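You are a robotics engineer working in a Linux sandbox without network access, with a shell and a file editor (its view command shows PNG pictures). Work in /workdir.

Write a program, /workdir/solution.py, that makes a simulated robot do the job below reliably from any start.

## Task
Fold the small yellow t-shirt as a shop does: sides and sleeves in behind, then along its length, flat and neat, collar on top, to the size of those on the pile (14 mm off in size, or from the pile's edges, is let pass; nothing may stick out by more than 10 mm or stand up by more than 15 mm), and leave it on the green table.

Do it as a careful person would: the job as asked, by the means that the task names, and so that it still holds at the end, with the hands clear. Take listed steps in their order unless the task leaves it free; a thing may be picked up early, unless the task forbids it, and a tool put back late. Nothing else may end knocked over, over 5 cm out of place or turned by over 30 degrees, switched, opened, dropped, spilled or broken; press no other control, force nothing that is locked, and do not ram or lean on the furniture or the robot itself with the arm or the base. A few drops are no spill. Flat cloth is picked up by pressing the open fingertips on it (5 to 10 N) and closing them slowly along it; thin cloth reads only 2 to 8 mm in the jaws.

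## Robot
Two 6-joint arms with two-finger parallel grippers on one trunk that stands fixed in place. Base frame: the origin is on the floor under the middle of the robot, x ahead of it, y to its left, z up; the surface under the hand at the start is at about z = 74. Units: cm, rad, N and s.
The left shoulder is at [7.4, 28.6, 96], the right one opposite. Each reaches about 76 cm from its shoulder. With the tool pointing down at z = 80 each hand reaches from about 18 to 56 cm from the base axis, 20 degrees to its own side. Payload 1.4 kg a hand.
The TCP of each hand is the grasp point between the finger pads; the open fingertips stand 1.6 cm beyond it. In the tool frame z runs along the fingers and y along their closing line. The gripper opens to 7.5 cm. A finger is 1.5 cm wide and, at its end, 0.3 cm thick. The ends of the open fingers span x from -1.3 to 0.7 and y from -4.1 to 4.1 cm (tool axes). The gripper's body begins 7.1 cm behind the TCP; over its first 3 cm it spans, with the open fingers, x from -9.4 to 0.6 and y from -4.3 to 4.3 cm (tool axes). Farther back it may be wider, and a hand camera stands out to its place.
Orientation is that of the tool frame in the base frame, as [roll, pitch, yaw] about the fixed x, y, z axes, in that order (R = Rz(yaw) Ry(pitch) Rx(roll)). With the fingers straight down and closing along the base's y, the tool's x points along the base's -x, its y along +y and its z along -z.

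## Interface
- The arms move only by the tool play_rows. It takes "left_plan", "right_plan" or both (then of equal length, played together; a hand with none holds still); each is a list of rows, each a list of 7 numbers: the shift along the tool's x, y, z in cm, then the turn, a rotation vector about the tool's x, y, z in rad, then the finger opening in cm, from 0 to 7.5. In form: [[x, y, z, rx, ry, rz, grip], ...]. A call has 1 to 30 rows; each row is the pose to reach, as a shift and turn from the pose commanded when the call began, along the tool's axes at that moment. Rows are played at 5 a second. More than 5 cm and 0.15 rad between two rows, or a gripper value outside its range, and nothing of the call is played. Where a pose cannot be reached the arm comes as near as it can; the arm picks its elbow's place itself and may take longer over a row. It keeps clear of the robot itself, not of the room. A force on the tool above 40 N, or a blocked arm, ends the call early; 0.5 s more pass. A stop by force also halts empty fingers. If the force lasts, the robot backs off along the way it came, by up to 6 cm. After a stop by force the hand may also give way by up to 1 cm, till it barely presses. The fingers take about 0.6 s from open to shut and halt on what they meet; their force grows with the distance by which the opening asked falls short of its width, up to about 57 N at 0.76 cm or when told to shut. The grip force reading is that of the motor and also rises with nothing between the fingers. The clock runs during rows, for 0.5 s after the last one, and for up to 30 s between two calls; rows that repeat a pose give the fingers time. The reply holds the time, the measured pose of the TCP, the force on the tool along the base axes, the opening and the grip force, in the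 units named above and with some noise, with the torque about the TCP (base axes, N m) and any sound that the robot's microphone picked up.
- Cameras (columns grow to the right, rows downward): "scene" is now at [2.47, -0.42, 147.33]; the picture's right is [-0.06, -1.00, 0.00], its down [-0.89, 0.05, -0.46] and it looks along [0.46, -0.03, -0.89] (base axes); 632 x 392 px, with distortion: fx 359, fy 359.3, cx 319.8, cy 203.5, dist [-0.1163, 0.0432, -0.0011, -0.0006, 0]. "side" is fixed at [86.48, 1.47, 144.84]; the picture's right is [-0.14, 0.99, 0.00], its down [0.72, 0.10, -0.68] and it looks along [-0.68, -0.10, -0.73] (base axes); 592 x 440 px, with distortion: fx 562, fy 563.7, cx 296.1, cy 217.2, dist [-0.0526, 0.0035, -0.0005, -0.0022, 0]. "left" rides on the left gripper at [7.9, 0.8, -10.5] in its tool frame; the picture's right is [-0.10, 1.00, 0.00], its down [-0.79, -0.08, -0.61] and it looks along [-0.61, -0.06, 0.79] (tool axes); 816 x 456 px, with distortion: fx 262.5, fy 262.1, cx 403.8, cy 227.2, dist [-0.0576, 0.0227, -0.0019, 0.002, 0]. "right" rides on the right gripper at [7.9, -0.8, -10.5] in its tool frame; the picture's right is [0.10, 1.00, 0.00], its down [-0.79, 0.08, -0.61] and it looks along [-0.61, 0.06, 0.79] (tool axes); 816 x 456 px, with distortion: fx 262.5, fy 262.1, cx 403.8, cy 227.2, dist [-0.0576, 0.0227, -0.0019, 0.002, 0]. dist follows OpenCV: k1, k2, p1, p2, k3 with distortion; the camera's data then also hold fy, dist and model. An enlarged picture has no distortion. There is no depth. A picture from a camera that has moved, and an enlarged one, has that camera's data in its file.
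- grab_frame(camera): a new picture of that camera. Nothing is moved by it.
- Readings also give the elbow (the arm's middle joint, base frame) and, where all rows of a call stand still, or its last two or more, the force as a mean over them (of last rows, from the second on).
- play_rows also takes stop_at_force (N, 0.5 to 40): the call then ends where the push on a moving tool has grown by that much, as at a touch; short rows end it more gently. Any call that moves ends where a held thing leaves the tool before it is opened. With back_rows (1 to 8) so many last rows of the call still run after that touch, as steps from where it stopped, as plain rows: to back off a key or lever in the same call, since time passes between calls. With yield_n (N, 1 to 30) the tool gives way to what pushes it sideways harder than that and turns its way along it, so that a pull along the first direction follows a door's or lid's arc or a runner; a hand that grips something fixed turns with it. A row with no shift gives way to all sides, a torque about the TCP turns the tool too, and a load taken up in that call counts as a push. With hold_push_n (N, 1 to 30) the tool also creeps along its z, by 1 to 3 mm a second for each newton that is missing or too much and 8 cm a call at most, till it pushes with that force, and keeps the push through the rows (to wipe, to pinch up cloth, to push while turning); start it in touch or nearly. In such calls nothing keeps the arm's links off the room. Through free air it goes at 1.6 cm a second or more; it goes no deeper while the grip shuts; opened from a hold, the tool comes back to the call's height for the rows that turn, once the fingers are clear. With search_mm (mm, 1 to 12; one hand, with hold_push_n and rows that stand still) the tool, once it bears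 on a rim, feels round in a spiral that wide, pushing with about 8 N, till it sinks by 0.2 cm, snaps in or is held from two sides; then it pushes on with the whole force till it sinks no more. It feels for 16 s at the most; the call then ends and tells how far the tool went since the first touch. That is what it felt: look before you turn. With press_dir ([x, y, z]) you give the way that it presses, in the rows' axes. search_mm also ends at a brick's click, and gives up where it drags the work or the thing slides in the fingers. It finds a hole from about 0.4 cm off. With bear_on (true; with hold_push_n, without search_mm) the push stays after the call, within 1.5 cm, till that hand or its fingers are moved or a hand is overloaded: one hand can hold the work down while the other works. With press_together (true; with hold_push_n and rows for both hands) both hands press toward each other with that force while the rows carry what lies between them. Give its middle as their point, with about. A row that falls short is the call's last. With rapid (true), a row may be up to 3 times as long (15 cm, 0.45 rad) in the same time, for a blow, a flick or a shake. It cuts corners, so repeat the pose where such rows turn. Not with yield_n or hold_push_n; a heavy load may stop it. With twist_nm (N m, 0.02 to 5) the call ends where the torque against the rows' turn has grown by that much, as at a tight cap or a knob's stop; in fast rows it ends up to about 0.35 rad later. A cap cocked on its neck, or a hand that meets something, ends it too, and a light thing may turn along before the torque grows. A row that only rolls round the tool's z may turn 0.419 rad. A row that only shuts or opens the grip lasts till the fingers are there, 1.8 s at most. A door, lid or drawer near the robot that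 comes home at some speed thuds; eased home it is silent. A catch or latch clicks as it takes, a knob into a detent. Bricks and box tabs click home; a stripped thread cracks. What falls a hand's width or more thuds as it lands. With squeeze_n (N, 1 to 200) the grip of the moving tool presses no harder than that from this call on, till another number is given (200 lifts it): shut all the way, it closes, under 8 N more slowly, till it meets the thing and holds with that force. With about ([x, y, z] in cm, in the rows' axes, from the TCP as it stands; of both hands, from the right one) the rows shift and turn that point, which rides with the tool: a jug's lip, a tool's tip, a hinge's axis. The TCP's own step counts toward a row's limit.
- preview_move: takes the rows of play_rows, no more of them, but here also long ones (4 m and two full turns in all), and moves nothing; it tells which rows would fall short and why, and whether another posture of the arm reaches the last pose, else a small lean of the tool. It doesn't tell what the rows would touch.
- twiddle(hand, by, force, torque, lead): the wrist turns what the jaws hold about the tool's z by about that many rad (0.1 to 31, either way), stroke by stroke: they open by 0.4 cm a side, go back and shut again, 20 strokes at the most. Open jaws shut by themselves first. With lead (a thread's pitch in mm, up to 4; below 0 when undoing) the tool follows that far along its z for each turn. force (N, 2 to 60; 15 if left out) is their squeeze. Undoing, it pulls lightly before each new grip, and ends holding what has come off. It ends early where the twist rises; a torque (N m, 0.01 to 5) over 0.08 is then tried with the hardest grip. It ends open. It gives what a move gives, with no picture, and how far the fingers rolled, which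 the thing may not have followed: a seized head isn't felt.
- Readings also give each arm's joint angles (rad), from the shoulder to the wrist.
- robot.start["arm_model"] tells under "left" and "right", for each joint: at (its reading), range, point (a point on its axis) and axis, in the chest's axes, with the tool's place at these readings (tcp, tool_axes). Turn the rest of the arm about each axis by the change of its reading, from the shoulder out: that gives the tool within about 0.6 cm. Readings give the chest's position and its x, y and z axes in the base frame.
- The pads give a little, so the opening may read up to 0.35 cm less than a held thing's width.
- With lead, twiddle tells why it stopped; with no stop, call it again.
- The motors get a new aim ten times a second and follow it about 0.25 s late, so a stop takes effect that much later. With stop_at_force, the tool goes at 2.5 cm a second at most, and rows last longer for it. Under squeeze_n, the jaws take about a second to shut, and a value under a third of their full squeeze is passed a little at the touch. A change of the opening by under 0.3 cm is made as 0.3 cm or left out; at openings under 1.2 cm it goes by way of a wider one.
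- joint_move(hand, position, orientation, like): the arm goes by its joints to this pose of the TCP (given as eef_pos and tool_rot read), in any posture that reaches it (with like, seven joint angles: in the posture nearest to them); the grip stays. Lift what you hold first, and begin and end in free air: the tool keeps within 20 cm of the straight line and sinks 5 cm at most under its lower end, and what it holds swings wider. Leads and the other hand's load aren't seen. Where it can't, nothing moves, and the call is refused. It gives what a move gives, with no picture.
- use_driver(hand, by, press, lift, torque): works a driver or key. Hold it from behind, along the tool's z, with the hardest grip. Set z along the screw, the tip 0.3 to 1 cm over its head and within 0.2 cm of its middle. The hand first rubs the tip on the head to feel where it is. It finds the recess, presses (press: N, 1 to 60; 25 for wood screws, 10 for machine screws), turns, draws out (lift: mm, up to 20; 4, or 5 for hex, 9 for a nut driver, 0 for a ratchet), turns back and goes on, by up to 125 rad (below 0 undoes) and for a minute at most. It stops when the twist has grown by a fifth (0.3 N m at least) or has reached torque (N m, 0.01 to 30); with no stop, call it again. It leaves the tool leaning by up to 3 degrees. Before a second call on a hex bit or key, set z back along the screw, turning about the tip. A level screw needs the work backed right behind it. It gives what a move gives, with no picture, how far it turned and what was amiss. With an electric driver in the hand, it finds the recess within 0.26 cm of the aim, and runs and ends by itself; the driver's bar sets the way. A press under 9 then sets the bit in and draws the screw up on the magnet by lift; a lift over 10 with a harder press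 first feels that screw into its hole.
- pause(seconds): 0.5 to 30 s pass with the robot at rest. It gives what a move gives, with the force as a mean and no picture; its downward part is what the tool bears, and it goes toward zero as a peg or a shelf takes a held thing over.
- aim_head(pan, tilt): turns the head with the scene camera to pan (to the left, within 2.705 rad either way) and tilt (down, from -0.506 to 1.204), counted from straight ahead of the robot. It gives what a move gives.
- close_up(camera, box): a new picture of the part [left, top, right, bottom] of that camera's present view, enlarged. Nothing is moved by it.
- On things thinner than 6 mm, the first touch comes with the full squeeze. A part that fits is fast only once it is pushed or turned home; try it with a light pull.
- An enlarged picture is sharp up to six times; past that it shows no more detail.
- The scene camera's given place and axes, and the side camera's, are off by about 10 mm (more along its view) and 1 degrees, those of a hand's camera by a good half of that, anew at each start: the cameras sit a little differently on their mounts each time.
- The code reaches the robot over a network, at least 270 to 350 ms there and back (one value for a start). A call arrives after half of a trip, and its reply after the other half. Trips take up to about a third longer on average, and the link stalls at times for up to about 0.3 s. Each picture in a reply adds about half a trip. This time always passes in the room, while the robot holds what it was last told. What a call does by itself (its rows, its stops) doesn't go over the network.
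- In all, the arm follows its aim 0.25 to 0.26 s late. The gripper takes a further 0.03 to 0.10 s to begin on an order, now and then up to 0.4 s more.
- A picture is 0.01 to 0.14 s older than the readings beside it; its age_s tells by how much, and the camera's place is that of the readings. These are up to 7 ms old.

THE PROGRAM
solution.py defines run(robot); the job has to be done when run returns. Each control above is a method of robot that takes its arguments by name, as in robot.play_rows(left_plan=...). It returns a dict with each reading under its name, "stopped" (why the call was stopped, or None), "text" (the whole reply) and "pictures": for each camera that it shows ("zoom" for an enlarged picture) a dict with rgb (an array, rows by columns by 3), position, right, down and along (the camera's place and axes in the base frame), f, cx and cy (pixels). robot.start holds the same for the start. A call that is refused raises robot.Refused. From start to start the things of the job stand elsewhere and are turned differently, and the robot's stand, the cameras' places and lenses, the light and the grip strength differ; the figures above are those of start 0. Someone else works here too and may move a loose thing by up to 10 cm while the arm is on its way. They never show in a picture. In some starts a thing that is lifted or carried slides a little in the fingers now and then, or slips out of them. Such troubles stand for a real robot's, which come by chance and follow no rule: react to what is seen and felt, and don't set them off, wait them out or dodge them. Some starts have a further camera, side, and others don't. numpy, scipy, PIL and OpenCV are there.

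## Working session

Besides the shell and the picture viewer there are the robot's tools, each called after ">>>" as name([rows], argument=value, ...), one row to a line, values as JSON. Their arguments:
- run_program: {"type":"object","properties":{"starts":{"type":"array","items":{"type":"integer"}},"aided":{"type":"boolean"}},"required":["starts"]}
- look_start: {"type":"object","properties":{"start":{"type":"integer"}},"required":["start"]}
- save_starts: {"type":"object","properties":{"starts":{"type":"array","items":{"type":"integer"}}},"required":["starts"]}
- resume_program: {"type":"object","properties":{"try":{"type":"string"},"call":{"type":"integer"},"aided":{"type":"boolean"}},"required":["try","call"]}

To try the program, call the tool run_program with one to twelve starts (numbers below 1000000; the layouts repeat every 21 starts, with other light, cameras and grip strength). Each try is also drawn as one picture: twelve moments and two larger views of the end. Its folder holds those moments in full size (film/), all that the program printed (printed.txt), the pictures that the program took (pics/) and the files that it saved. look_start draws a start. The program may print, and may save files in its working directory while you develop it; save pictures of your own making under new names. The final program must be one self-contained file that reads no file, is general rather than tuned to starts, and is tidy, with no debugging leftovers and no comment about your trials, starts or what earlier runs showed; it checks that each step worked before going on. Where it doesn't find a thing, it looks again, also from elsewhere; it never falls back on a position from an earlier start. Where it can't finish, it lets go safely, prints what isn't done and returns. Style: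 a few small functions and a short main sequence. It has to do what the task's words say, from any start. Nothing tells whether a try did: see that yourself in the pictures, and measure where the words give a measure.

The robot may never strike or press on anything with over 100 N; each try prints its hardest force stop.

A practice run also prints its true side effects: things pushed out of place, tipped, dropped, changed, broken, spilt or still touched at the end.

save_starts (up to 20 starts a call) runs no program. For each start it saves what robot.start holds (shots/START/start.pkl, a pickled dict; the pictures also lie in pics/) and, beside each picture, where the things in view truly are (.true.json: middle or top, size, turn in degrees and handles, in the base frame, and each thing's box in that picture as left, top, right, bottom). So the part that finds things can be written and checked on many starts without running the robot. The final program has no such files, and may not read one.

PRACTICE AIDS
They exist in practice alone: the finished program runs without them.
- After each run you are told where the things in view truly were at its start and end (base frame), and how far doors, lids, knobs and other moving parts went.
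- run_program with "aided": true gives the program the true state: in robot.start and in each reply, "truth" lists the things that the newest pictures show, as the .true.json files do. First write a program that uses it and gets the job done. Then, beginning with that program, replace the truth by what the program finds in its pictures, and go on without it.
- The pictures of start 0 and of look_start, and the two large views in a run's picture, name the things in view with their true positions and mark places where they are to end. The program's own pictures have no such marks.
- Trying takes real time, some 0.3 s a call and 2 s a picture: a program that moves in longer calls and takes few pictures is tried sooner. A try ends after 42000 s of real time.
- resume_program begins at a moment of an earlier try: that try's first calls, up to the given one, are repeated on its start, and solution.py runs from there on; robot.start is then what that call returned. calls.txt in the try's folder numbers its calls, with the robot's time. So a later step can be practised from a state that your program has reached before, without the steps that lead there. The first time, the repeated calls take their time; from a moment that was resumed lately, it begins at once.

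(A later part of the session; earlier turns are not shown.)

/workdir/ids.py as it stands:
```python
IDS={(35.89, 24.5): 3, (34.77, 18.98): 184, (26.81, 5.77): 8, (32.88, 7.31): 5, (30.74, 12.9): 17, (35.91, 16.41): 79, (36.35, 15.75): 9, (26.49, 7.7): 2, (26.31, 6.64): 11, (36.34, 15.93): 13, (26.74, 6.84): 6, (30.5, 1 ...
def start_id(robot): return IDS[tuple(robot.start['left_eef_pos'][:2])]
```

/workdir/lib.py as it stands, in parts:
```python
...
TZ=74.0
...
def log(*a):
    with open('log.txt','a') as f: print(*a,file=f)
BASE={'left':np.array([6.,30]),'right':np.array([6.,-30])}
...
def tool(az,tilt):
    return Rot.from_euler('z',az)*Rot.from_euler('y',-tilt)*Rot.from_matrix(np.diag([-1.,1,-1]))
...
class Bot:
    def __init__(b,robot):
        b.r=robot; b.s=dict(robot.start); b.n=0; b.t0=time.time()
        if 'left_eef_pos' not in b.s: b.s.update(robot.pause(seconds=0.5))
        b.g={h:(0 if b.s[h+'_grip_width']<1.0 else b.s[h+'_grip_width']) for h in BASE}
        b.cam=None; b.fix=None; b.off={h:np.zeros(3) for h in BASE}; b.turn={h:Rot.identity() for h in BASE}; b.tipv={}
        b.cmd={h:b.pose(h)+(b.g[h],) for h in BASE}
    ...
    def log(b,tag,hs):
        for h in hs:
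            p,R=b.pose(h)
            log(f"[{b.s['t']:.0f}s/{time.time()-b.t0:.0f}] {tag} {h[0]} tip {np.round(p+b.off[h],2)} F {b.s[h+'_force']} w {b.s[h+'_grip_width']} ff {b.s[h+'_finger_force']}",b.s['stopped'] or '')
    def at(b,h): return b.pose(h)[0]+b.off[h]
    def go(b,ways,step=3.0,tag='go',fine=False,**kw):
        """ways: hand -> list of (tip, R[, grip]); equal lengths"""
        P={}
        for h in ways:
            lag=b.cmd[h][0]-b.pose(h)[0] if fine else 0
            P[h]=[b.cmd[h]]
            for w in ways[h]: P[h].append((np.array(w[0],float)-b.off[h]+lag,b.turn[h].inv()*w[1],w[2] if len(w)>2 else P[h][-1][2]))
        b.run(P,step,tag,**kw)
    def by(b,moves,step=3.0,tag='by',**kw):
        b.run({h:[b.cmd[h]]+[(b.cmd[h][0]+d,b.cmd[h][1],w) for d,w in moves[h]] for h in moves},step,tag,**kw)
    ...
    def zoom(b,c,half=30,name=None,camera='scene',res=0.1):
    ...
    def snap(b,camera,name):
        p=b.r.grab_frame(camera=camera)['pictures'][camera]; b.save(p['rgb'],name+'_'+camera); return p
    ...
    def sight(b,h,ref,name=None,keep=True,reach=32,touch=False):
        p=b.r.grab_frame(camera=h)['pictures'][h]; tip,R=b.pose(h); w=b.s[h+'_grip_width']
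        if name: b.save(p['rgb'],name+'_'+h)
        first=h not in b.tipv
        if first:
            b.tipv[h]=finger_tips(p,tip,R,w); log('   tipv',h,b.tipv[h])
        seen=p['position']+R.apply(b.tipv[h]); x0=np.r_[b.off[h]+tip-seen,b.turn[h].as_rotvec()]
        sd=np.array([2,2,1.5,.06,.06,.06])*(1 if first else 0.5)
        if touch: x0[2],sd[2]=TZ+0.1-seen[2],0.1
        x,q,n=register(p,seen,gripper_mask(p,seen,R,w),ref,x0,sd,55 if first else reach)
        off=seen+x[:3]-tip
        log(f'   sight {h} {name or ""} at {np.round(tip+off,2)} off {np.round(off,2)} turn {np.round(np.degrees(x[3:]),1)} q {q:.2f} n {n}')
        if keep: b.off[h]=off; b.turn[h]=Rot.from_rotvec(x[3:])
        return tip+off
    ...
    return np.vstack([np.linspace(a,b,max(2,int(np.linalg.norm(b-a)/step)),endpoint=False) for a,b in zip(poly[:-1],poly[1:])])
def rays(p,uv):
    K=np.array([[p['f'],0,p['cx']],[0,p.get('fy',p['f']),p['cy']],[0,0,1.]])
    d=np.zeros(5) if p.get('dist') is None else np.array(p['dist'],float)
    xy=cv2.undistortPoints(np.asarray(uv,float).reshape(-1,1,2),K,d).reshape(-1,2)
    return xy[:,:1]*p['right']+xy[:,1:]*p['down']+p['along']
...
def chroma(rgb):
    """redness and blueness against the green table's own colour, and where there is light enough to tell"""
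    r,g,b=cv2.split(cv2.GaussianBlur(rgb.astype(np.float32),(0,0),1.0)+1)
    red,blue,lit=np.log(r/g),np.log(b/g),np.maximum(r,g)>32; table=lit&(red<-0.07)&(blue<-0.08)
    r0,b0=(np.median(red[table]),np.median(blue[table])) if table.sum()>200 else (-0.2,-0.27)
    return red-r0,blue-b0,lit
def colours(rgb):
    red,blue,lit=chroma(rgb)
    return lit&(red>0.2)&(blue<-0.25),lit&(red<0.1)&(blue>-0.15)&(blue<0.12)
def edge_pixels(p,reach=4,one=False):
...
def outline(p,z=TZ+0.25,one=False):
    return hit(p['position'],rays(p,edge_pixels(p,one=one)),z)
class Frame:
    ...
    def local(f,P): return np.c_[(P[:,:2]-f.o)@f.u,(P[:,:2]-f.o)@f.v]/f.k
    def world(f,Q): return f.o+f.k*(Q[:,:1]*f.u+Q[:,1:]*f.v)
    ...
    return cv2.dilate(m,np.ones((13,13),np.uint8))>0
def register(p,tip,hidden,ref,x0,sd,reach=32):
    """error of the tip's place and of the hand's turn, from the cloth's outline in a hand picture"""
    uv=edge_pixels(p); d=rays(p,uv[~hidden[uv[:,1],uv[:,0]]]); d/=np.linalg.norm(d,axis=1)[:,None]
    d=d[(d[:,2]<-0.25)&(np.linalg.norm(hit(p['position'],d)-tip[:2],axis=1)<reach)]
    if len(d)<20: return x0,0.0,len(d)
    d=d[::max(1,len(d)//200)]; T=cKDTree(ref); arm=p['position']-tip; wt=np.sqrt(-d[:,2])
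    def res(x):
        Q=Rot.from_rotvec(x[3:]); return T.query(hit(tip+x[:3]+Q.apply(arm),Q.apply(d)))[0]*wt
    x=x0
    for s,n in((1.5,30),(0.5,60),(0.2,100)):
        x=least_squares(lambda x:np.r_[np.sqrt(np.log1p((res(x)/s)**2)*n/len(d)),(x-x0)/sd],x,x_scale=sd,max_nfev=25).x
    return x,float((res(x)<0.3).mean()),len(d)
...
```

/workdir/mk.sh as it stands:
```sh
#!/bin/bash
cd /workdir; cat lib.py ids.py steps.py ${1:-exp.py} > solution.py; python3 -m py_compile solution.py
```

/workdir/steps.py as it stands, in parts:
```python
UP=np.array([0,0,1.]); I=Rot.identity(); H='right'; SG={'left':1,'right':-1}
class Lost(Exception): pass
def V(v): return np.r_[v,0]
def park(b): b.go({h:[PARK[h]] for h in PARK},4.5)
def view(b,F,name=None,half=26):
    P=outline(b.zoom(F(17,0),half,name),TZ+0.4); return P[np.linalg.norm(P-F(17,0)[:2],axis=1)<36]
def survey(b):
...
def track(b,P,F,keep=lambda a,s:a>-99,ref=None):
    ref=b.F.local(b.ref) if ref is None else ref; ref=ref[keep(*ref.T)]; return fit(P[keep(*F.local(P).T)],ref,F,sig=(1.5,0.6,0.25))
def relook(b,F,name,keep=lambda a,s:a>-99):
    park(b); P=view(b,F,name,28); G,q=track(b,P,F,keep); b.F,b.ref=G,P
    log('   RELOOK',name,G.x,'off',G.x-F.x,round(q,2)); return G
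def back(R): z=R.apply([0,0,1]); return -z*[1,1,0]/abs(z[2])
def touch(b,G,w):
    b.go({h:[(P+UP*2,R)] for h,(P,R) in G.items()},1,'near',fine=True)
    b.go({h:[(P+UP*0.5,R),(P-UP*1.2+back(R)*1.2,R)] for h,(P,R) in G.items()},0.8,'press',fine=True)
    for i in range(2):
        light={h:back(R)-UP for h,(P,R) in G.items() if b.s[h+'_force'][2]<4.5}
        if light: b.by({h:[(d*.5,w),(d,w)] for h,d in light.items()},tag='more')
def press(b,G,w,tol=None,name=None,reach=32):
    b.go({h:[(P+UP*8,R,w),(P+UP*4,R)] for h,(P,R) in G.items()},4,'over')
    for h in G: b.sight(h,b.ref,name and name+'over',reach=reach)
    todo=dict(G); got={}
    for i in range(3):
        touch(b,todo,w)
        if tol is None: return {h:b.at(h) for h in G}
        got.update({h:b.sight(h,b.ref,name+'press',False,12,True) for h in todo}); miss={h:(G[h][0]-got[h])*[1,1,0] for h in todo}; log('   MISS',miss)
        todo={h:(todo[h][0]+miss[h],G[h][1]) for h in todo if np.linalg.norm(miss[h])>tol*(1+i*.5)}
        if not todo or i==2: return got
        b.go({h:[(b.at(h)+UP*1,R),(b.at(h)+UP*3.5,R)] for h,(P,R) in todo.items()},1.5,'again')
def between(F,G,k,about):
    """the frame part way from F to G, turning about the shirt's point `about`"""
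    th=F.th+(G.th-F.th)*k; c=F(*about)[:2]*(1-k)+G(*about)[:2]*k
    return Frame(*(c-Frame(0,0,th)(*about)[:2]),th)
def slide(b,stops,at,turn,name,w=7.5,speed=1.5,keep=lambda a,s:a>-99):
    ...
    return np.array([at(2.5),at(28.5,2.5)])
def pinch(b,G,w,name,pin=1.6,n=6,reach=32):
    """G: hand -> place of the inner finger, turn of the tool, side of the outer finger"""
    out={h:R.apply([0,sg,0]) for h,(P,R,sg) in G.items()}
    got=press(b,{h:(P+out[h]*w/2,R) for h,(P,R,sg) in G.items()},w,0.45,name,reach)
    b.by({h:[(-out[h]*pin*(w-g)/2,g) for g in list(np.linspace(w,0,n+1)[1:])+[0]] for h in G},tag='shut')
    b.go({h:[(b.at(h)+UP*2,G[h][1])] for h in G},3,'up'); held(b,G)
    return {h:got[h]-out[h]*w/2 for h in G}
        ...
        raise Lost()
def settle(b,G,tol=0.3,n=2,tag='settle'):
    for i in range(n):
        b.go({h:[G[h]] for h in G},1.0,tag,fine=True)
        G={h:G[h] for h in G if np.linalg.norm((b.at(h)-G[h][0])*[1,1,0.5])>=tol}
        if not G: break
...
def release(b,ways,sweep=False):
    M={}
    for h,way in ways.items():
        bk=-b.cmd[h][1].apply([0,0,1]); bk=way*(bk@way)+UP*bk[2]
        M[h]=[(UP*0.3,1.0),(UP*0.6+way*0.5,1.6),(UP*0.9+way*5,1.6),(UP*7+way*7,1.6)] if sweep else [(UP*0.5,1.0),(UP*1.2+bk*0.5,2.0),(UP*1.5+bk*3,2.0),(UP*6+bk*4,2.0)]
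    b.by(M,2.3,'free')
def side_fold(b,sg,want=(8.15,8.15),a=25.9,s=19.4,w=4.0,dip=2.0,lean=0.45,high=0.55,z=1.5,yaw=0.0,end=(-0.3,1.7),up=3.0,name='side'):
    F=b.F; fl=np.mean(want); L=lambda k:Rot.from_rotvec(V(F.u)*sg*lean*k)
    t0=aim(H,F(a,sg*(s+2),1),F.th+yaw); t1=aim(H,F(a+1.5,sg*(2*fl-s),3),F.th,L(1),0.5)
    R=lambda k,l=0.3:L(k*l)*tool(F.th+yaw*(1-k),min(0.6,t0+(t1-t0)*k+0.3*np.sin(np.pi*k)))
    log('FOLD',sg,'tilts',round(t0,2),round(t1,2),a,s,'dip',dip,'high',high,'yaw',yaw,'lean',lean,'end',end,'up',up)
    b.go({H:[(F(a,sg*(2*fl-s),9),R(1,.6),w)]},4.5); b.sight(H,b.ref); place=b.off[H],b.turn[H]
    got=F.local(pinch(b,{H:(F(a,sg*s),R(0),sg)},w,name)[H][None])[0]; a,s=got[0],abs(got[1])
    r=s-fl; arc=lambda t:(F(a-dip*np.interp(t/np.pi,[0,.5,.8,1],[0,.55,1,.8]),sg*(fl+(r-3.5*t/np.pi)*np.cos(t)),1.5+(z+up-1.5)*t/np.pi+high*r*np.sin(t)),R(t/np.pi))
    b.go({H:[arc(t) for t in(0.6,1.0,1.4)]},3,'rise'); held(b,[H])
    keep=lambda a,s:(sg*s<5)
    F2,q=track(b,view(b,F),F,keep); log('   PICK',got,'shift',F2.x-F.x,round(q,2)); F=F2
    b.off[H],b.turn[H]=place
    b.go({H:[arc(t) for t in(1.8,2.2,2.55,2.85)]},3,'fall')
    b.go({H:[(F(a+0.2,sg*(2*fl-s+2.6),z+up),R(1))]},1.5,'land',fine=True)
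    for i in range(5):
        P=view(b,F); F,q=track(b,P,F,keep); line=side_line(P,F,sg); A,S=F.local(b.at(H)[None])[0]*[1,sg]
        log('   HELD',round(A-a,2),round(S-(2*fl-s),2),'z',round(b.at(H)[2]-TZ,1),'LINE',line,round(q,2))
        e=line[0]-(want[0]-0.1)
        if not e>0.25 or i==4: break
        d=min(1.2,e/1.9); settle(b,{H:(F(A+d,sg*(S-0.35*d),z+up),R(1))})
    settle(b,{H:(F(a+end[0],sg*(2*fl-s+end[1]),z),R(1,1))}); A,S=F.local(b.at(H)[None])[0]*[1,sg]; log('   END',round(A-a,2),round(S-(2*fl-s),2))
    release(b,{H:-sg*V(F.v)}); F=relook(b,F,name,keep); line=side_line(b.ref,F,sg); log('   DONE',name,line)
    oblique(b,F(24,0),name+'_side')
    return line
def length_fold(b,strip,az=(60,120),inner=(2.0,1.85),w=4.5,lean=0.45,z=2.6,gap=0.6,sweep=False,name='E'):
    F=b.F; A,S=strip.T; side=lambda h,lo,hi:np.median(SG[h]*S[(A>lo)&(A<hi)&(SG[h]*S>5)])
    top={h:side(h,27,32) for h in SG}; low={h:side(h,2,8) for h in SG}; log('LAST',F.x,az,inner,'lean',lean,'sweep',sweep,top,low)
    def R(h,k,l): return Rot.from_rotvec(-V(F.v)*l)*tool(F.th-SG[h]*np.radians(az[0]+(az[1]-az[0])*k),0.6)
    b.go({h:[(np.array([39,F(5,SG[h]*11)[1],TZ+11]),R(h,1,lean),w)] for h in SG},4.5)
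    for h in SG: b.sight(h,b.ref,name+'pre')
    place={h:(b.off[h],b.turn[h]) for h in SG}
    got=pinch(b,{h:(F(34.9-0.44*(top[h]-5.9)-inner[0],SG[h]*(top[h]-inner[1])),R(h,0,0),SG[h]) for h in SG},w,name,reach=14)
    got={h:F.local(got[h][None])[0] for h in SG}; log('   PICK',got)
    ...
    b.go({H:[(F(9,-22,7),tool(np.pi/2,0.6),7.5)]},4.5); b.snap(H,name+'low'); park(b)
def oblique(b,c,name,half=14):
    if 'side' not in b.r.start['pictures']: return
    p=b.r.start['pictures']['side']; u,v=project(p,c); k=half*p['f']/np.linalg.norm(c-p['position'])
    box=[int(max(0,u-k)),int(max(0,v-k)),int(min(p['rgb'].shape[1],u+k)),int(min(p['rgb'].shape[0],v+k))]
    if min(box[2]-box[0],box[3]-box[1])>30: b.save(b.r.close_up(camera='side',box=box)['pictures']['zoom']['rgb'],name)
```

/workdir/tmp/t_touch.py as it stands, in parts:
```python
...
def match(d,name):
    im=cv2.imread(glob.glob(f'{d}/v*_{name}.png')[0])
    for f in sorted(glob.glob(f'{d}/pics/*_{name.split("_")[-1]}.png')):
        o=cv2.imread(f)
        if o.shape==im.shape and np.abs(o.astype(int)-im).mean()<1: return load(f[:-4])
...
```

View /workdir/tmp/a.png

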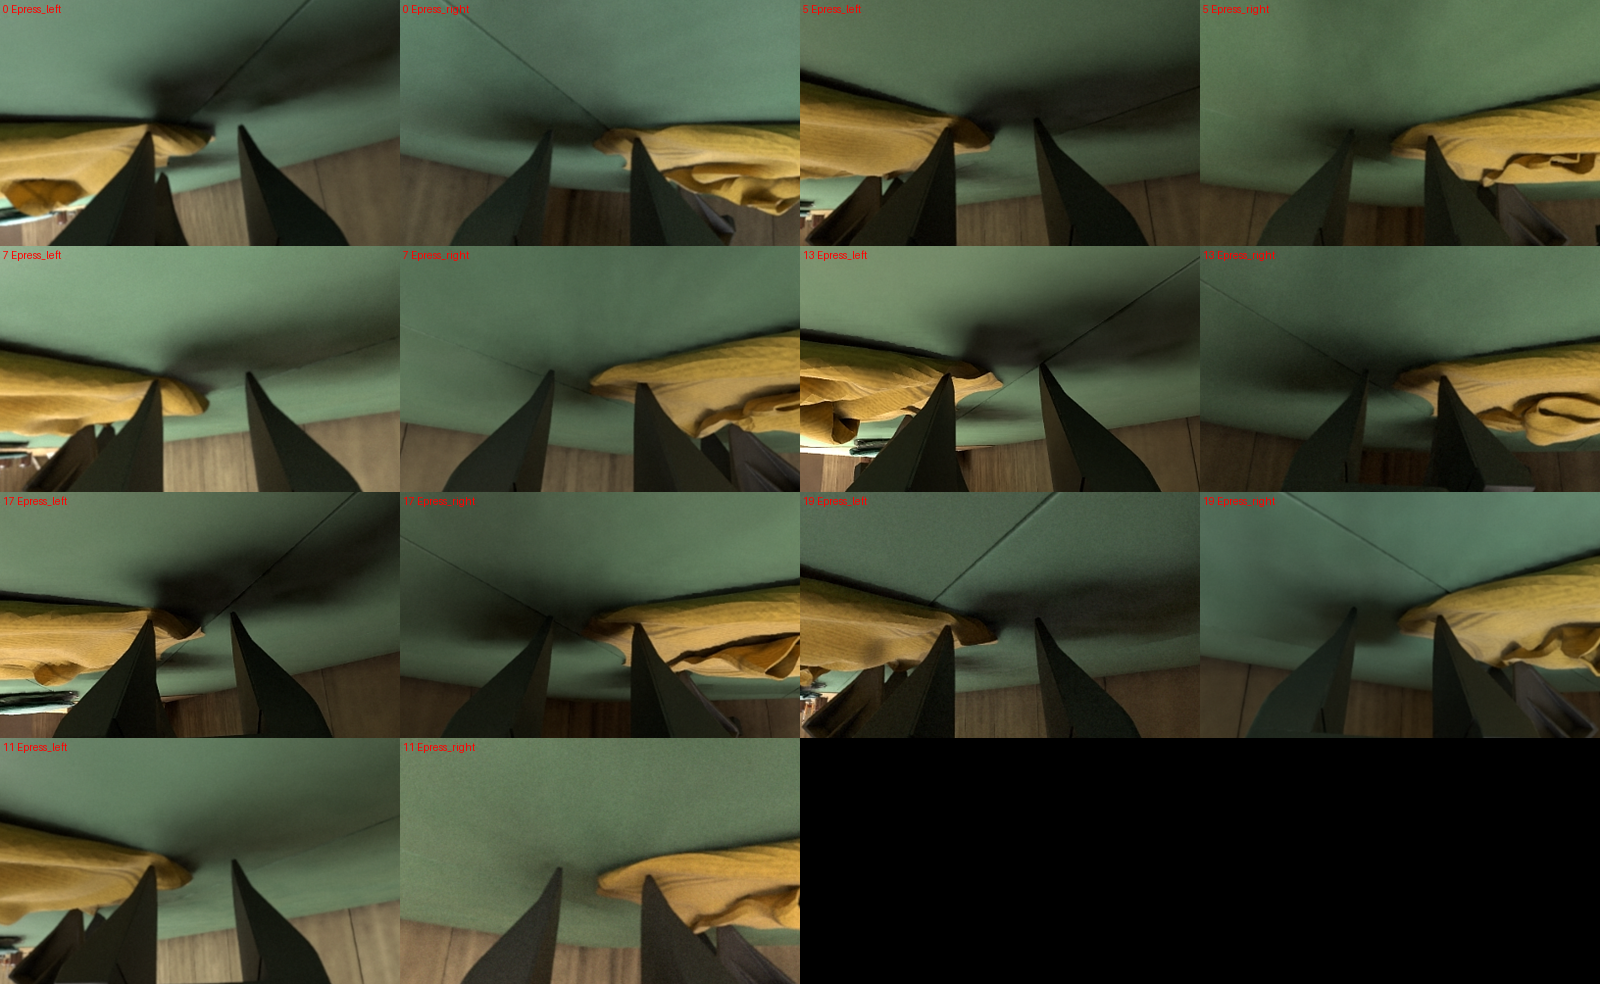

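```bash
cd /workdir && cat > tmp/pinches.py <<'E'
import sys,re,glob,numpy as np
np.set_printoptions(precision=1,suppress=True)
nums=lambda t:np.array([float(x) for x in re.findall(r'-?\d+\.?\d*',t)])
rows=[]
for d in sorted(glob.glob(f'runs/{sys.argv[1]}_start*')):
    last={};st=None;th=0
    for l in open(d+'/log.txt'):
        if 'RELOOK' in l: th=nums(re.search(r'\[(.*?)\]',l)[1])[2]
        if l.startswith('FOLD'): n=nums(l); st='R' if n[0]<0 else 'L'; az={'r':th+(0.15 if st=='L' else 0)}; sg={'r':n[0]}; tilt=n[1]
        if l.startswith('LAST'): st='E'; a=np.radians(nums(l.split('(')[1])[0]); az={'l':th-a,'r':th+a}; sg={'l':1,'r':-1}; tilt=np.degrees(a).round()
        m=re.match(r'\[.*?\] (\w+) ([lr]) tip \[(.*?)\] F \[(.*?)\] w (\S+) ff (\S+)',l)
        if not m: continue
        tag,h,p,F,w=m[1],m[2],nums(m[3]),nums(m[4]),float(m[5])
        if tag=='shut':
            q=last[h]; out=sg[h]*np.array([-np.sin(az[h]),np.cos(az[h])]); fw=np.array([np.cos(az[h]),np.sin(az[h])]); dp=p-q[0]
            cur=locals().setdefault('cur',{}); cur[h]=f"{st}{h} {d.split('start')[1]:>2} t{tilt} Fz {q[1][2]:.1f}->{F[2]:.1f} in {-dp[:2]@out:.1f} fwd {dp[:2]@fw:+.1f} dz {dp[2]:+.1f} w {w}"
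        if tag=='up': rows.append(cur[h]+f' {w}'+(' XXX' if w<0.02 else ''))
        last[h]=(p,F)
print('\n'.join(sorted(rows)))
E
python3 tmp/pinches.py 015
```

```text
El  0 t60.0 Fz 7.5->5.2 in 1.4 fwd +0.2 dz -0.3 w 0.14 0.14
El  5 t45.0 Fz 5.9->3.8 in 2.2 fwd +0.4 dz +0.2 w 0.0 0.0 XXX
El  7 t45.0 Fz 8.4->4.8 in 2.0 fwd +0.2 dz +0.1 w 0.0 0.0 XXX
El 11 t45.0 Fz 5.7->2.8 in 2.1 fwd +0.3 dz -0.0 w 0.15 0.15
El 13 t60.0 Fz 5.3->4.8 in 1.9 fwd +0.1 dz +0.2 w 0.21 0.21
El 17 t60.0 Fz 5.7->4.1 in 2.1 fwd +0.1 dz +0.1 w 0.21 0.21
El 19 t45.0 Fz 4.5->4.3 in 1.7 fwd +0.2 dz +0.2 w 0.16 0.16
Er  0 t60.0 Fz 5.3->3.2 in 1.9 fwd +0.0 dz -0.1 w 0.0 0.0 XXX
Er  5 t45.0 Fz 6.2->4.3 in 2.0 fwd +0.3 dz +0.1 w 0.2 0.2
Er  7 t45.0 Fz 6.0->4.6 in 2.0 fwd +0.6 dz +0.0 w 0.41 0.26
Er 11 t45.0 Fz 4.5->4.6 in 2.1 fwd +0.3 dz -0.0 w 0.17 0.17
Er 13 t60.0 Fz 5.5->5.0 in 2.1 fwd +0.4 dz +0.0 w 0.0 0.0 XXX
Er 17 t60.0 Fz 6.1->5.1 in 1.8 fwd +0.4 dz +0.3 w 0.0 0.0 XXX
Er 19 t45.0 Fz 6.0->4.3 in 2.4 fwd +0.3 dz +0.1 w 0.2 0.2
Lr  0 t0.35 Fz 6.9->4.5 in 2.0 fwd +0.8 dz -0.0 w 0.17 0.17
Lr  1 t0.3 Fz 4.8->2.1 in 2.4 fwd +0.4 dz +0.0 w 0.0 0.0 XXX
Lr  3 t0.45 Fz 8.2->7.3 in 1.5 fwd +0.4 dz +0.0 w 0.18 0.18
Lr  5 t0.5 Fz 5.9->6.0 in 1.8 fwd +0.5 dz +0.0 w 0.18 0.18
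Lr  6 t0.5 Fz 5.3->4.7 in 1.5 fwd +0.4 dz -0.1 w 0.0 0.0 XXX
Lr  7 t0.45 Fz 8.3->6.5 in 2.0 fwd +0.8 dz -0.1 w 0.2 0.2
Lr 10 t0.6 Fz 8.8->7.3 in 0.9 fwd +0.2 dz -0.1 w 0.0 0.0 XXX
Lr 11 t0.55 Fz 7.8->4.4 in 1.9 fwd +0.3 dz +0.0 w 0.14 0.14
Lr 13 t0.4 Fz 7.7->5.5 in 2.0 fwd +0.8 dz +0.0 w 0.12 0.12
Lr 17 t0.4 Fz 10.8->7.0 in 1.6 fwd +0.5 dz +0.1 w 0.18 0.18
Lr 19 t0.3 Fz 5.5->4.6 in 1.8 fwd +0.4 dz +0.1 w 0.16 0.16
Rr  0 t0.15 Fz 10.5->9.4 in 1.7 fwd +0.4 dz -0.0 w 0.1 0.1
Rr  1 t0.15 Fz 8.0->9.0 in 1.8 fwd +0.4 dz -0.0 w 0.16 0.16
Rr  3 t0.3 Fz 7.9->5.4 in 1.6 fwd +0.6 dz +0.1 w 0.18 0.18
Rr  5 t0.35 Fz 6.3->3.8 in 2.0 fwd +0.4 dz +0.0 w 0.16 0.16
Rr  6 t0.4 Fz 9.2->6.6 in 1.9 fwd +0.7 dz -0.0 w 0.12 0.12
Rr  7 t0.35 Fz 7.1->6.0 in 1.9 fwd +0.7 dz -0.0 w 0.12 0.12
Rr 10 t0.5 Fz 5.1->4.8 in 1.9 fwd +0.5 dz -0.0 w 0.16 0.16
Rr 11 t0.35 Fz 7.6->5.3 in 2.0 fwd +0.5 dz -0.0 w 0.17 0.17
Rr 13 t0.4 Fz 8.8->5.7 in 1.9 fwd +0.7 dz +0.0 w 0.12 0.12
Rr 15 t0.1 Fz 5.6->5.1 in 1.9 fwd +0.1 dz +0.1 w 0.03 0.03
Rr 17 t0.35 Fz 8.2->6.8 in 1.3 fwd +0.4 dz +0.2 w 0.18 0.18
Rr 19 t0.1 Fz 5.1->6.2 in 2.2 fwd +0.2 dz +0.0 w 0.25 0.25
```

```bash
cd /workdir && cat > tmp/t_mask.py <<'E'
import sys,glob; sys.path.insert(0,'/workdir/tmp')
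from t1 import *
def colours2(rgb):
    red,blue,lit=chroma(rgb); lit=cv2.GaussianBlur(rgb[...,1],(0,0),1)>17
    return lit&(red>0.08)&(blue<-0.25)&(red-blue>0.5),~lit|((red<0.1)&(blue>-0.15)&(blue<0.25))
rows=[]
for s in (0,5,13,19):
    f=sorted(glob.glob(f'runs/015_start{s}/v*Eover_left.png'))[-1]; im=cv2.imread(f)[...,::-1].copy(); row=[]
    red,blue,lit=chroma(im); H,W=red.shape; u=int(W*0.3); y=colours(im)[0][:,u]; v=np.argmax(y)
    print(s,[(tuple(int(c) for c in im[k,u]),round(float(red[k,u]),2),round(float(blue[k,u]),2)) for k in range(v-24,v+4,3)])
    for fn in(None,colours,colours2):
        o=np.clip(im*1.5,0,255).astype(np.uint8)
        if fn: a,g=fn(im); o[:]=40; o[a]=(255,220,0); o[g]=(0,130,0)
        row.append(cv2.resize(o,(530,297),interpolation=cv2.INTER_AREA))
    rows.append(np.hstack(row))
cv2.imwrite('tmp/a.png',np.vstack(rows)[...,::-1])
E
python3 tmp/t_mask.py
```

```text
0 [((92, 116, 97), 0.0, 0.04), ((90, 113, 95), 0.0, 0.05), ((87, 108, 91), 0.01, 0.05), ((70, 86, 74), 0.02, 0.05), ((42, 51, 43), 0.04, 0.04), ((21, 24, 20), 0.05, -0.0), ((2, 4, 1), 0.05, -0.22), ((3, 3, 0), 0.28, -0.87), ((39, 39, 12), 0.22, -0.9), ((48, 49, 14), 0.23, -0.96)]
5 [((83, 98, 75), 0.02, 0.06), ((74, 89, 68), 0.02, 0.06), ((66, 76, 59), 0.04, 0.05), ((41, 46, 34), 0.06, 0.01), ((17, 18, 12), 0.12, -0.1), ((6, 4, 2), 0.37, -0.25), ((5, 4, 3), 0.45, -0.09), ((3, 2, 0), 0.34, -0.73), ((40, 39, 15), 0.23, -0.74), ((41, 39, 7), 0.23, -1.18)]
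13 [((96, 113, 87), 0.01, 0.06), ((75, 86, 66), 0.02, 0.06), ((44, 49, 36), 0.06, 0.03), ((16, 17, 10), 0.11, -0.1), ((4, 3, 2), 0.39, -0.16), ((4, 3, 1), 0.39, -0.32), ((46, 45, 24), 0.18, -0.49), ((50, 50, 17), 0.18, -0.8), ((52, 50, 12), 0.2, -1.06), ((49, 46, 8), 0.22, -1.19)]
19 [((57, 71, 56), -0.01, 0.02), ((51, 61, 49), 0.02, 0.03), ((33, 41, 32), -0.01, -0.02), ((23, 27, 19), 0.05, -0.09), ((7, 9, 4), 0.17, -0.15), ((0, 0, 0), 0.44, -0.04), ((9, 8, 5), 0.37, -0.1), ((4, 3, 0), 0.3, -0.57), ((34, 32, 8), 0.29, -0.94), ((36, 32, 4), 0.32, -1.41)]
```

View /workdir/tmp/a.png

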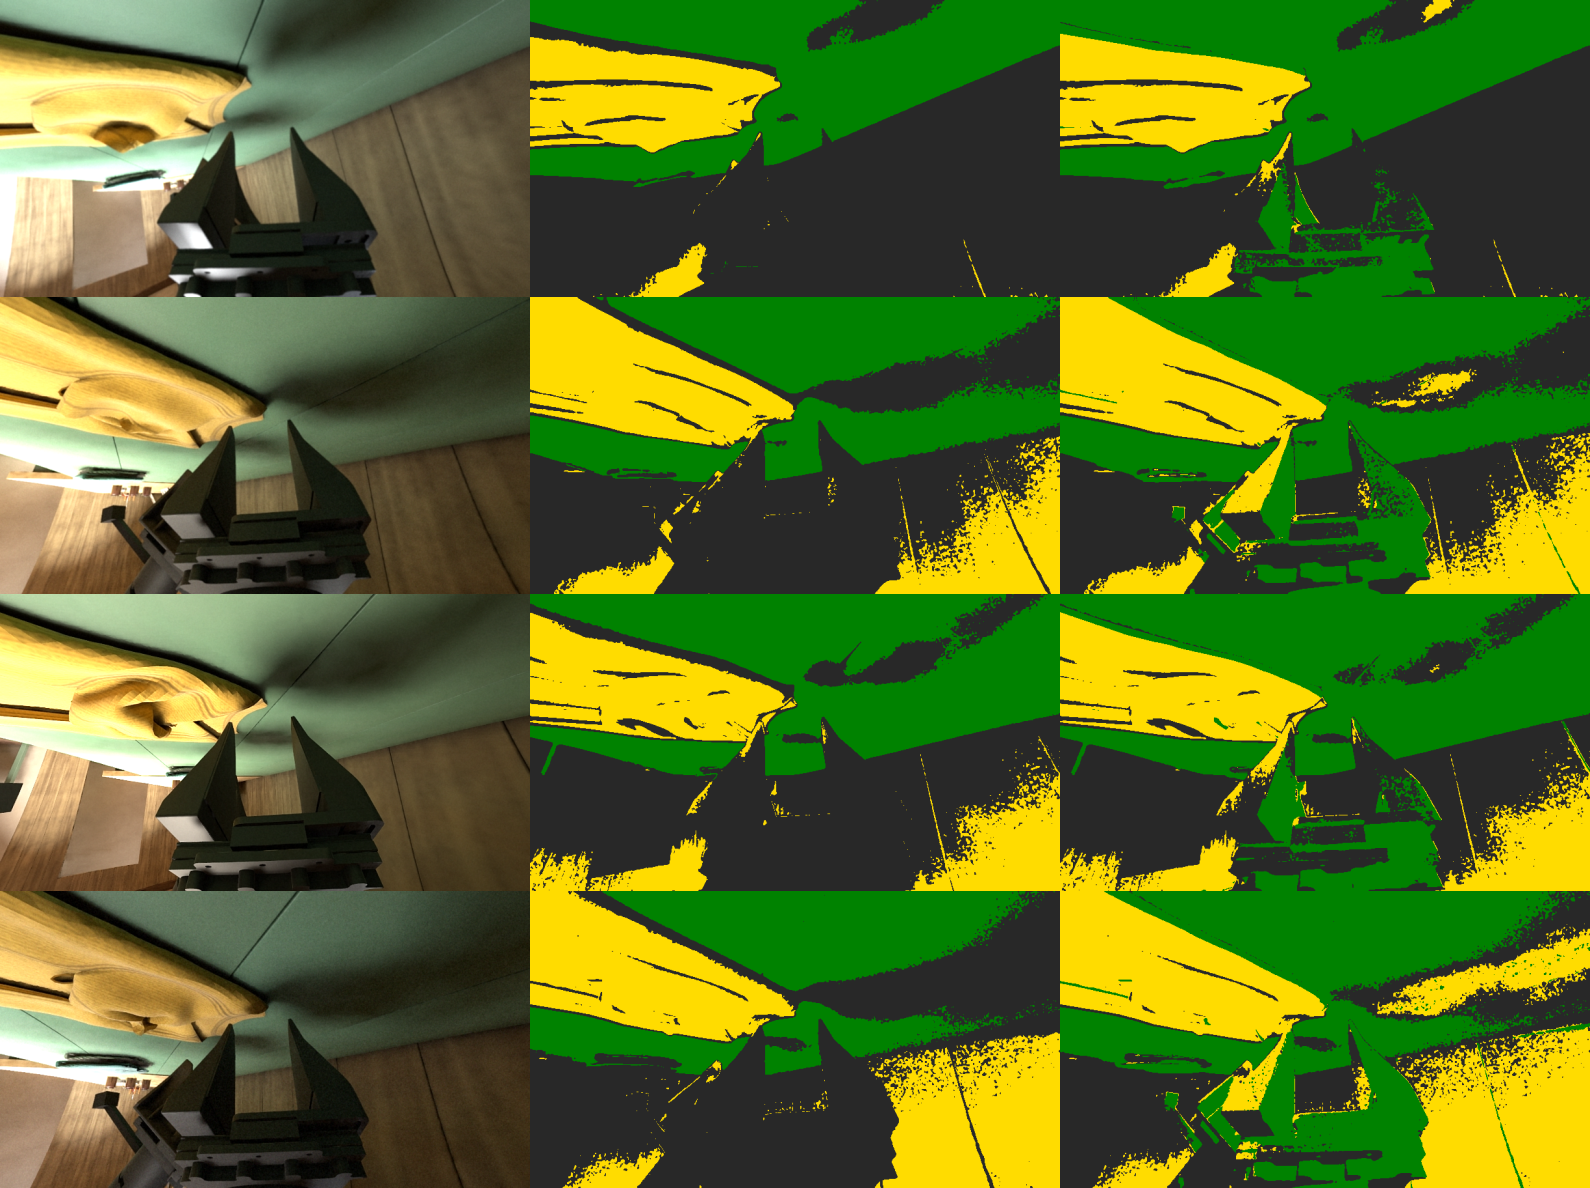

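```bash
cd /workdir && python3 - <<'E'
L=open('lib.py').read()
L=L.replace("def rays(p,uv):\n","def rays(p,uv):\n    if not len(uv): return np.zeros((0,3))\n")
L=L.replace("uv=edge_pixels(p); d=rays","uv=edge_pixels(p,18); d=rays")
L=L.replace("def register(p,tip,hidden,ref,x0,sd,reach=32):","def register(p,tip,hidden,ref,x0,sd,reach=32,z=TZ+0.25):").replace("Q.apply(arm),Q.apply(d)))[0]*wt","Q.apply(arm),Q.apply(d),z))[0]*wt")
L=L.replace("55 if first else reach)","55 if first else reach,TZ+b.rim)").replace("b.cam=None; b.fix=None;","b.cam=None; b.fix=None; b.rim=0.25;")
open('lib.py','w').write(L)
S=open('steps.py').read()
a=S.index("def press("); z=S.index("def between")
S=S[:a]+'''def press(b,G,w,tol=None,name=None,reach=32):
    b.go({h:[(P+UP*8,R,w),(P+UP*4,R)] for h,(P,R) in G.items()},4,'over')
    for h in G: b.sight(h,b.ref,reach=reach)
    def creep(h,P): d=V(P[:2]-BASE[h]); r=np.linalg.norm(d); return d/r*np.interp(r,[50,60],[0,0.6])
    todo={h:(P-creep(h,P),R) for h,(P,R) in G.items()}; got={}
    for i in range(2):
        touch(b,todo,w)
        if tol is None: return {h:b.at(h) for h in G}
        got.update({h:b.sight(h,b.ref,name+'press',False,12,True) for h in todo}); miss={h:(G[h][0]-got[h])*[1,1,0] for h in todo}; log('   MISS',miss)
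        todo={h:(todo[h][0]+miss[h]*0.6,G[h][1]) for h in todo if np.linalg.norm(miss[h])>tol}
        if not todo or i==1: return got
        b.go({h:[(b.at(h)+UP*1,R),(b.at(h)+UP*3.5,R)] for h,(P,R) in todo.items()},1.5,'again')
'''+S[z:]
a=S.index("def pinch("); z=S.index("def settle")
S=S[:a]+'''def nip(b,G,w,name,pin=1.6,n=6,reach=32,tol=0.7,hard=0,film=False):
    """G: hand -> place of the inner finger, turn of the tool, side of the outer finger"""
    out={h:R.apply([0,sg,0])*[1,1,0] for h,(P,R,sg) in G.items()}
    got=press(b,{h:(P+out[h]*w/2,R) for h,(P,R,sg) in G.items()},w,tol,name,reach)
    if hard: b.by({h:[((back(G[h][1])-UP)*hard,w)] for h in G},0.5,tag='hard')
    gs=list(np.linspace(w,0,n+1)[1:])+[0]; w0=w
    for j,part in enumerate([gs[:7],gs[7:10],gs[10:13],gs[13:]] if film else [gs]):
        b.by({h:[(-out[h]*pin*(w0-g)/2,g) for g in part] for h in G},tag='shut'); w0=part[-1]
        if film:
            for h in G: b.snap(h,f'film{j}')
    b.go({h:[(b.at(h)+UP*2.5,G[h][1])] for h in G},3,'up')
    return {h:got[h]-out[h]*w/2 for h in G if b.s[h+'_grip_width']>0.015}
def pinch(b,G,w,name,shift,**kw):
    got={}
    for i in range(4):
        got.update(nip(b,{h:(P+shift[h]*i,R,sg) for h,(P,R,sg) in G.items() if h not in got},w,name,**kw)); log('   TRY',name,i,list(got))
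        if len(got)==len(G): return got
    raise Lost()
def held(b,hs):
    if min(b.s[h+'_grip_width'] for h in hs)<0.015:
        for h in hs: b.snap(h,'lost')
        raise Lost()
'''+S[z:]
S=S.replace("pinch(b,{H:(F(a,sg*s),R(0),sg)},w,name)","pinch(b,{H:(F(a,sg*s),R(0),sg)},w,name,{H:-V(F.u*0.4+F.v*sg*0.3)})")
a=S.index("def length_fold("); z=S.index("def oblique")
S=S[:a]+'''def sides(strip,lo,hi):
    A,S=strip.T; return {h:np.median(SG[h]*S[(A>lo)&(A<hi)&(SG[h]*S>5)]) for h in SG}
def corner(F,top,h,inner): return F(34.9-0.44*(top[h]-5.9)-inner[0],SG[h]*(top[h]-inner[1]))
def lab(b,strip,order):
    F=b.F; top=sides(strip,27,32); b.rim=0.5
    for v in order:
        inner={2:(3.0,2.7),7:(3.6,3.1)}.get(v,(2.0,1.85)); w={2:6.0,7:4.0}.get(v,4.5); G={}
        for h in SG:
            az=F.th-SG[h]*np.radians(50); R=tool(az,0.6)
            G[h]=corner(F,top,h,inner),Rot.from_rotvec(np.array([np.cos(az),np.sin(az),0])*SG[h]*{4:-0.35,5:0.35}.get(v,0)/w)*R,SG[h]
        got=nip(b,G,w,f'v{v}',pin=0 if v in(3,7) else 1.6,n=15 if v==1 else 6,reach=14,tol=9,hard=1.5*(v==6),film=v==1)
        log('LAB',v,[b.s[h+'_grip_width'] for h in SG])
        for h in SG: b.snap(h,f'v{v}up')
        b.go({h:[(b.at(h)-UP*2,G[h][1])] for h in SG},2,'down',fine=True)
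        release(b,{h:G[h][1].apply([0,SG[h],0])*[1,1,0] for h in SG},True)
        if v==order[3]: F=relook(b,F,'lab',lambda a,s:a>9)
    relook(b,F,'lab',lambda a,s:a>9)
def length_fold(b,strip,az=(50,110),inner=(2.0,1.85),w=4.5,lean=0.45,z=2.6,gap=0.6,sweep=False,apex=8,spread=0.8,name='E'):
    F=b.F; top=sides(strip,27,32); low=sides(strip,2,8); log('LAST',F.x,az,'apex',apex,'spread',spread,'sweep',sweep,top,low); b.rim=0.5
    def R(h,k,l): return Rot.from_rotvec(-V(F.v)*l)*tool(F.th-SG[h]*np.radians(az[0]+(az[1]-az[0])*k),0.6)
    b.go({h:[(np.array([max(b.edge+5,33),F(5,SG[h]*11)[1],TZ+11]),R(h,1,lean),w)] for h in SG},4.5)
    for h in SG: b.sight(h,b.ref,name+'pre')
    place={h:(b.off[h],b.turn[h]) for h in SG}
    got=pinch(b,{h:(corner(F,top,h,inner),R(h,0,0),SG[h]) for h in SG},w,name,{h:-V(F.u*0.3+F.v*SG[h]*0.3) for h in SG},reach=14,tol=1.0)
    got={h:F.local(got[h][None])[0] for h in SG}; log('   PICK',got)
    for h in SG: b.snap(h,name+'up')
    F0=F; ahead=0; short=b.edge+0.5-F.o[0]
    for i in range(3):
        ahead+=max(0,short+0.8)
        b.go({h:[(F0(got[h][0]+ahead*k-0.5,got[h][1]+SG[h]*spread*k,3+2*k),R(h,0,min(0.45,ahead*k*0.06))) for k in(0.5,1)] for h in SG},1.5,'lift'); held(b,SG)
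        P=view(b,F0,name+'_lift'); Q=F.local(P); hem=np.percentile(Q[np.abs(Q[:,1])<6,0],10)
        F,q=track(b,P,Frame(*F(hem,0)[:2],F.th),lambda a,s:a<13,strip); short=b.edge+0.5-F.o[0]; log('   HEM',F.x,round(q,2),'short',round(short,1))
        if short<0: break
    mid=(low['left']-low['right']-top['left']+top['right'])/2
    def way(h):
        a,s=got[h]; s+=SG[h]*spread; to=35.9+gap-a
        return [(F(x,s+mid*k,y),R(h,k,0.15+(lean-0.15)*k)) for x,y,k in[(a-apex+1,apex,0.45),(18,apex,0.8),(to+6,apex*0.8,1),(to+1.5,z+1.5,1),(to,z,1)]]
    for h in SG: b.off[h],b.turn[h]=(b.off[h]+place[h][0])/2,place[h][1]
    b.go({h:way(h)[:2] for h in SG},2,'top'); held(b,SG); oblique(b,F(15,0),name+'_top_side',22)
    F2,q=track(b,view(b,F,name+'_top'),F,lambda a,s:a<10,strip); log('   TOP shift',F2.x-F.x,round(q,2))
    if q>0.6: F=F2
    for h in SG: b.off[h]=place[h][0]
    b.go({h:way(h)[2:4] for h in SG},2,'fall')
    for h in SG: b.sight(h,F.world(strip[strip[:,0]<14]),name+'hover',False,13)
    settle(b,{h:way(h)[4] for h in SG}); log('   END',{h:F.local(np.array([b.at(h),way(h)[4][0]])).ravel() for h in SG})
    for h in SG: b.snap(h,name+'held')
    b.zoom(F(9,0),18,name+'_held')
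    unit=lambda d:d*[1,1,0]/np.hypot(*d[:2])
    release(b,{h:unit(-R(h,1,lean).apply([0,SG[h],0])) for h in SG},sweep); park(b)
    P=outline(b.zoom(F(9,0),15,name,res=0.05),TZ+0.8,True); oblique(b,F(9,0),name+'_side')
    Q=F.local(P); log('   FINAL rect',np.round(cv2.minAreaRect(P.astype(np.float32))[1],1),Q.min(0),Q.max(0))
    b.go({H:[(F(9,-22,7),tool(np.pi/2,0.6),7.5)]},4.5); b.snap(H,name+'low'); park(b)
'''+S[z:]
open('steps.py','w').write(S)
E
cat > exp.py <<'E'
def run(robot):
    i=[1,0,5,3,15,7,6,13,19,17,10,11].index(start_id(robot))
    b=Bot(robot); survey(b)
    try:
        slide(b,[Frame(b.edge+1.0,max(-21,b.pile+27),0)],(11,0),np.pi/2,'A')
        side_fold(b,-1,name='R')
        slide(b,[Frame(b.edge+1.0,max(-28,b.pile+12),0)],(17,1.5),0,'B',w=4)
        side_fold(b,1,z=2.2,yaw=0.15,a=25.3,s=19.1,name='L')
        strip=b.F.local(b.ref)
        slide(b,[Frame(max(27,b.edge+1),0,0),Frame(27,0,0)],(16.5,0),0,'C',w=4,keep=lambda a,s:a>9)
        lab(b,strip,[(i+3*k)%8 for k in range(8)])
        length_fold(b,strip,apex=[6,8,11][i//4],spread=[0.5,1.3][i%2],sweep=i//2%2==1)
    except Lost: log('LOST'); b.snap('scene','lost')
E
./mk.sh
```

```text
(no output)
```

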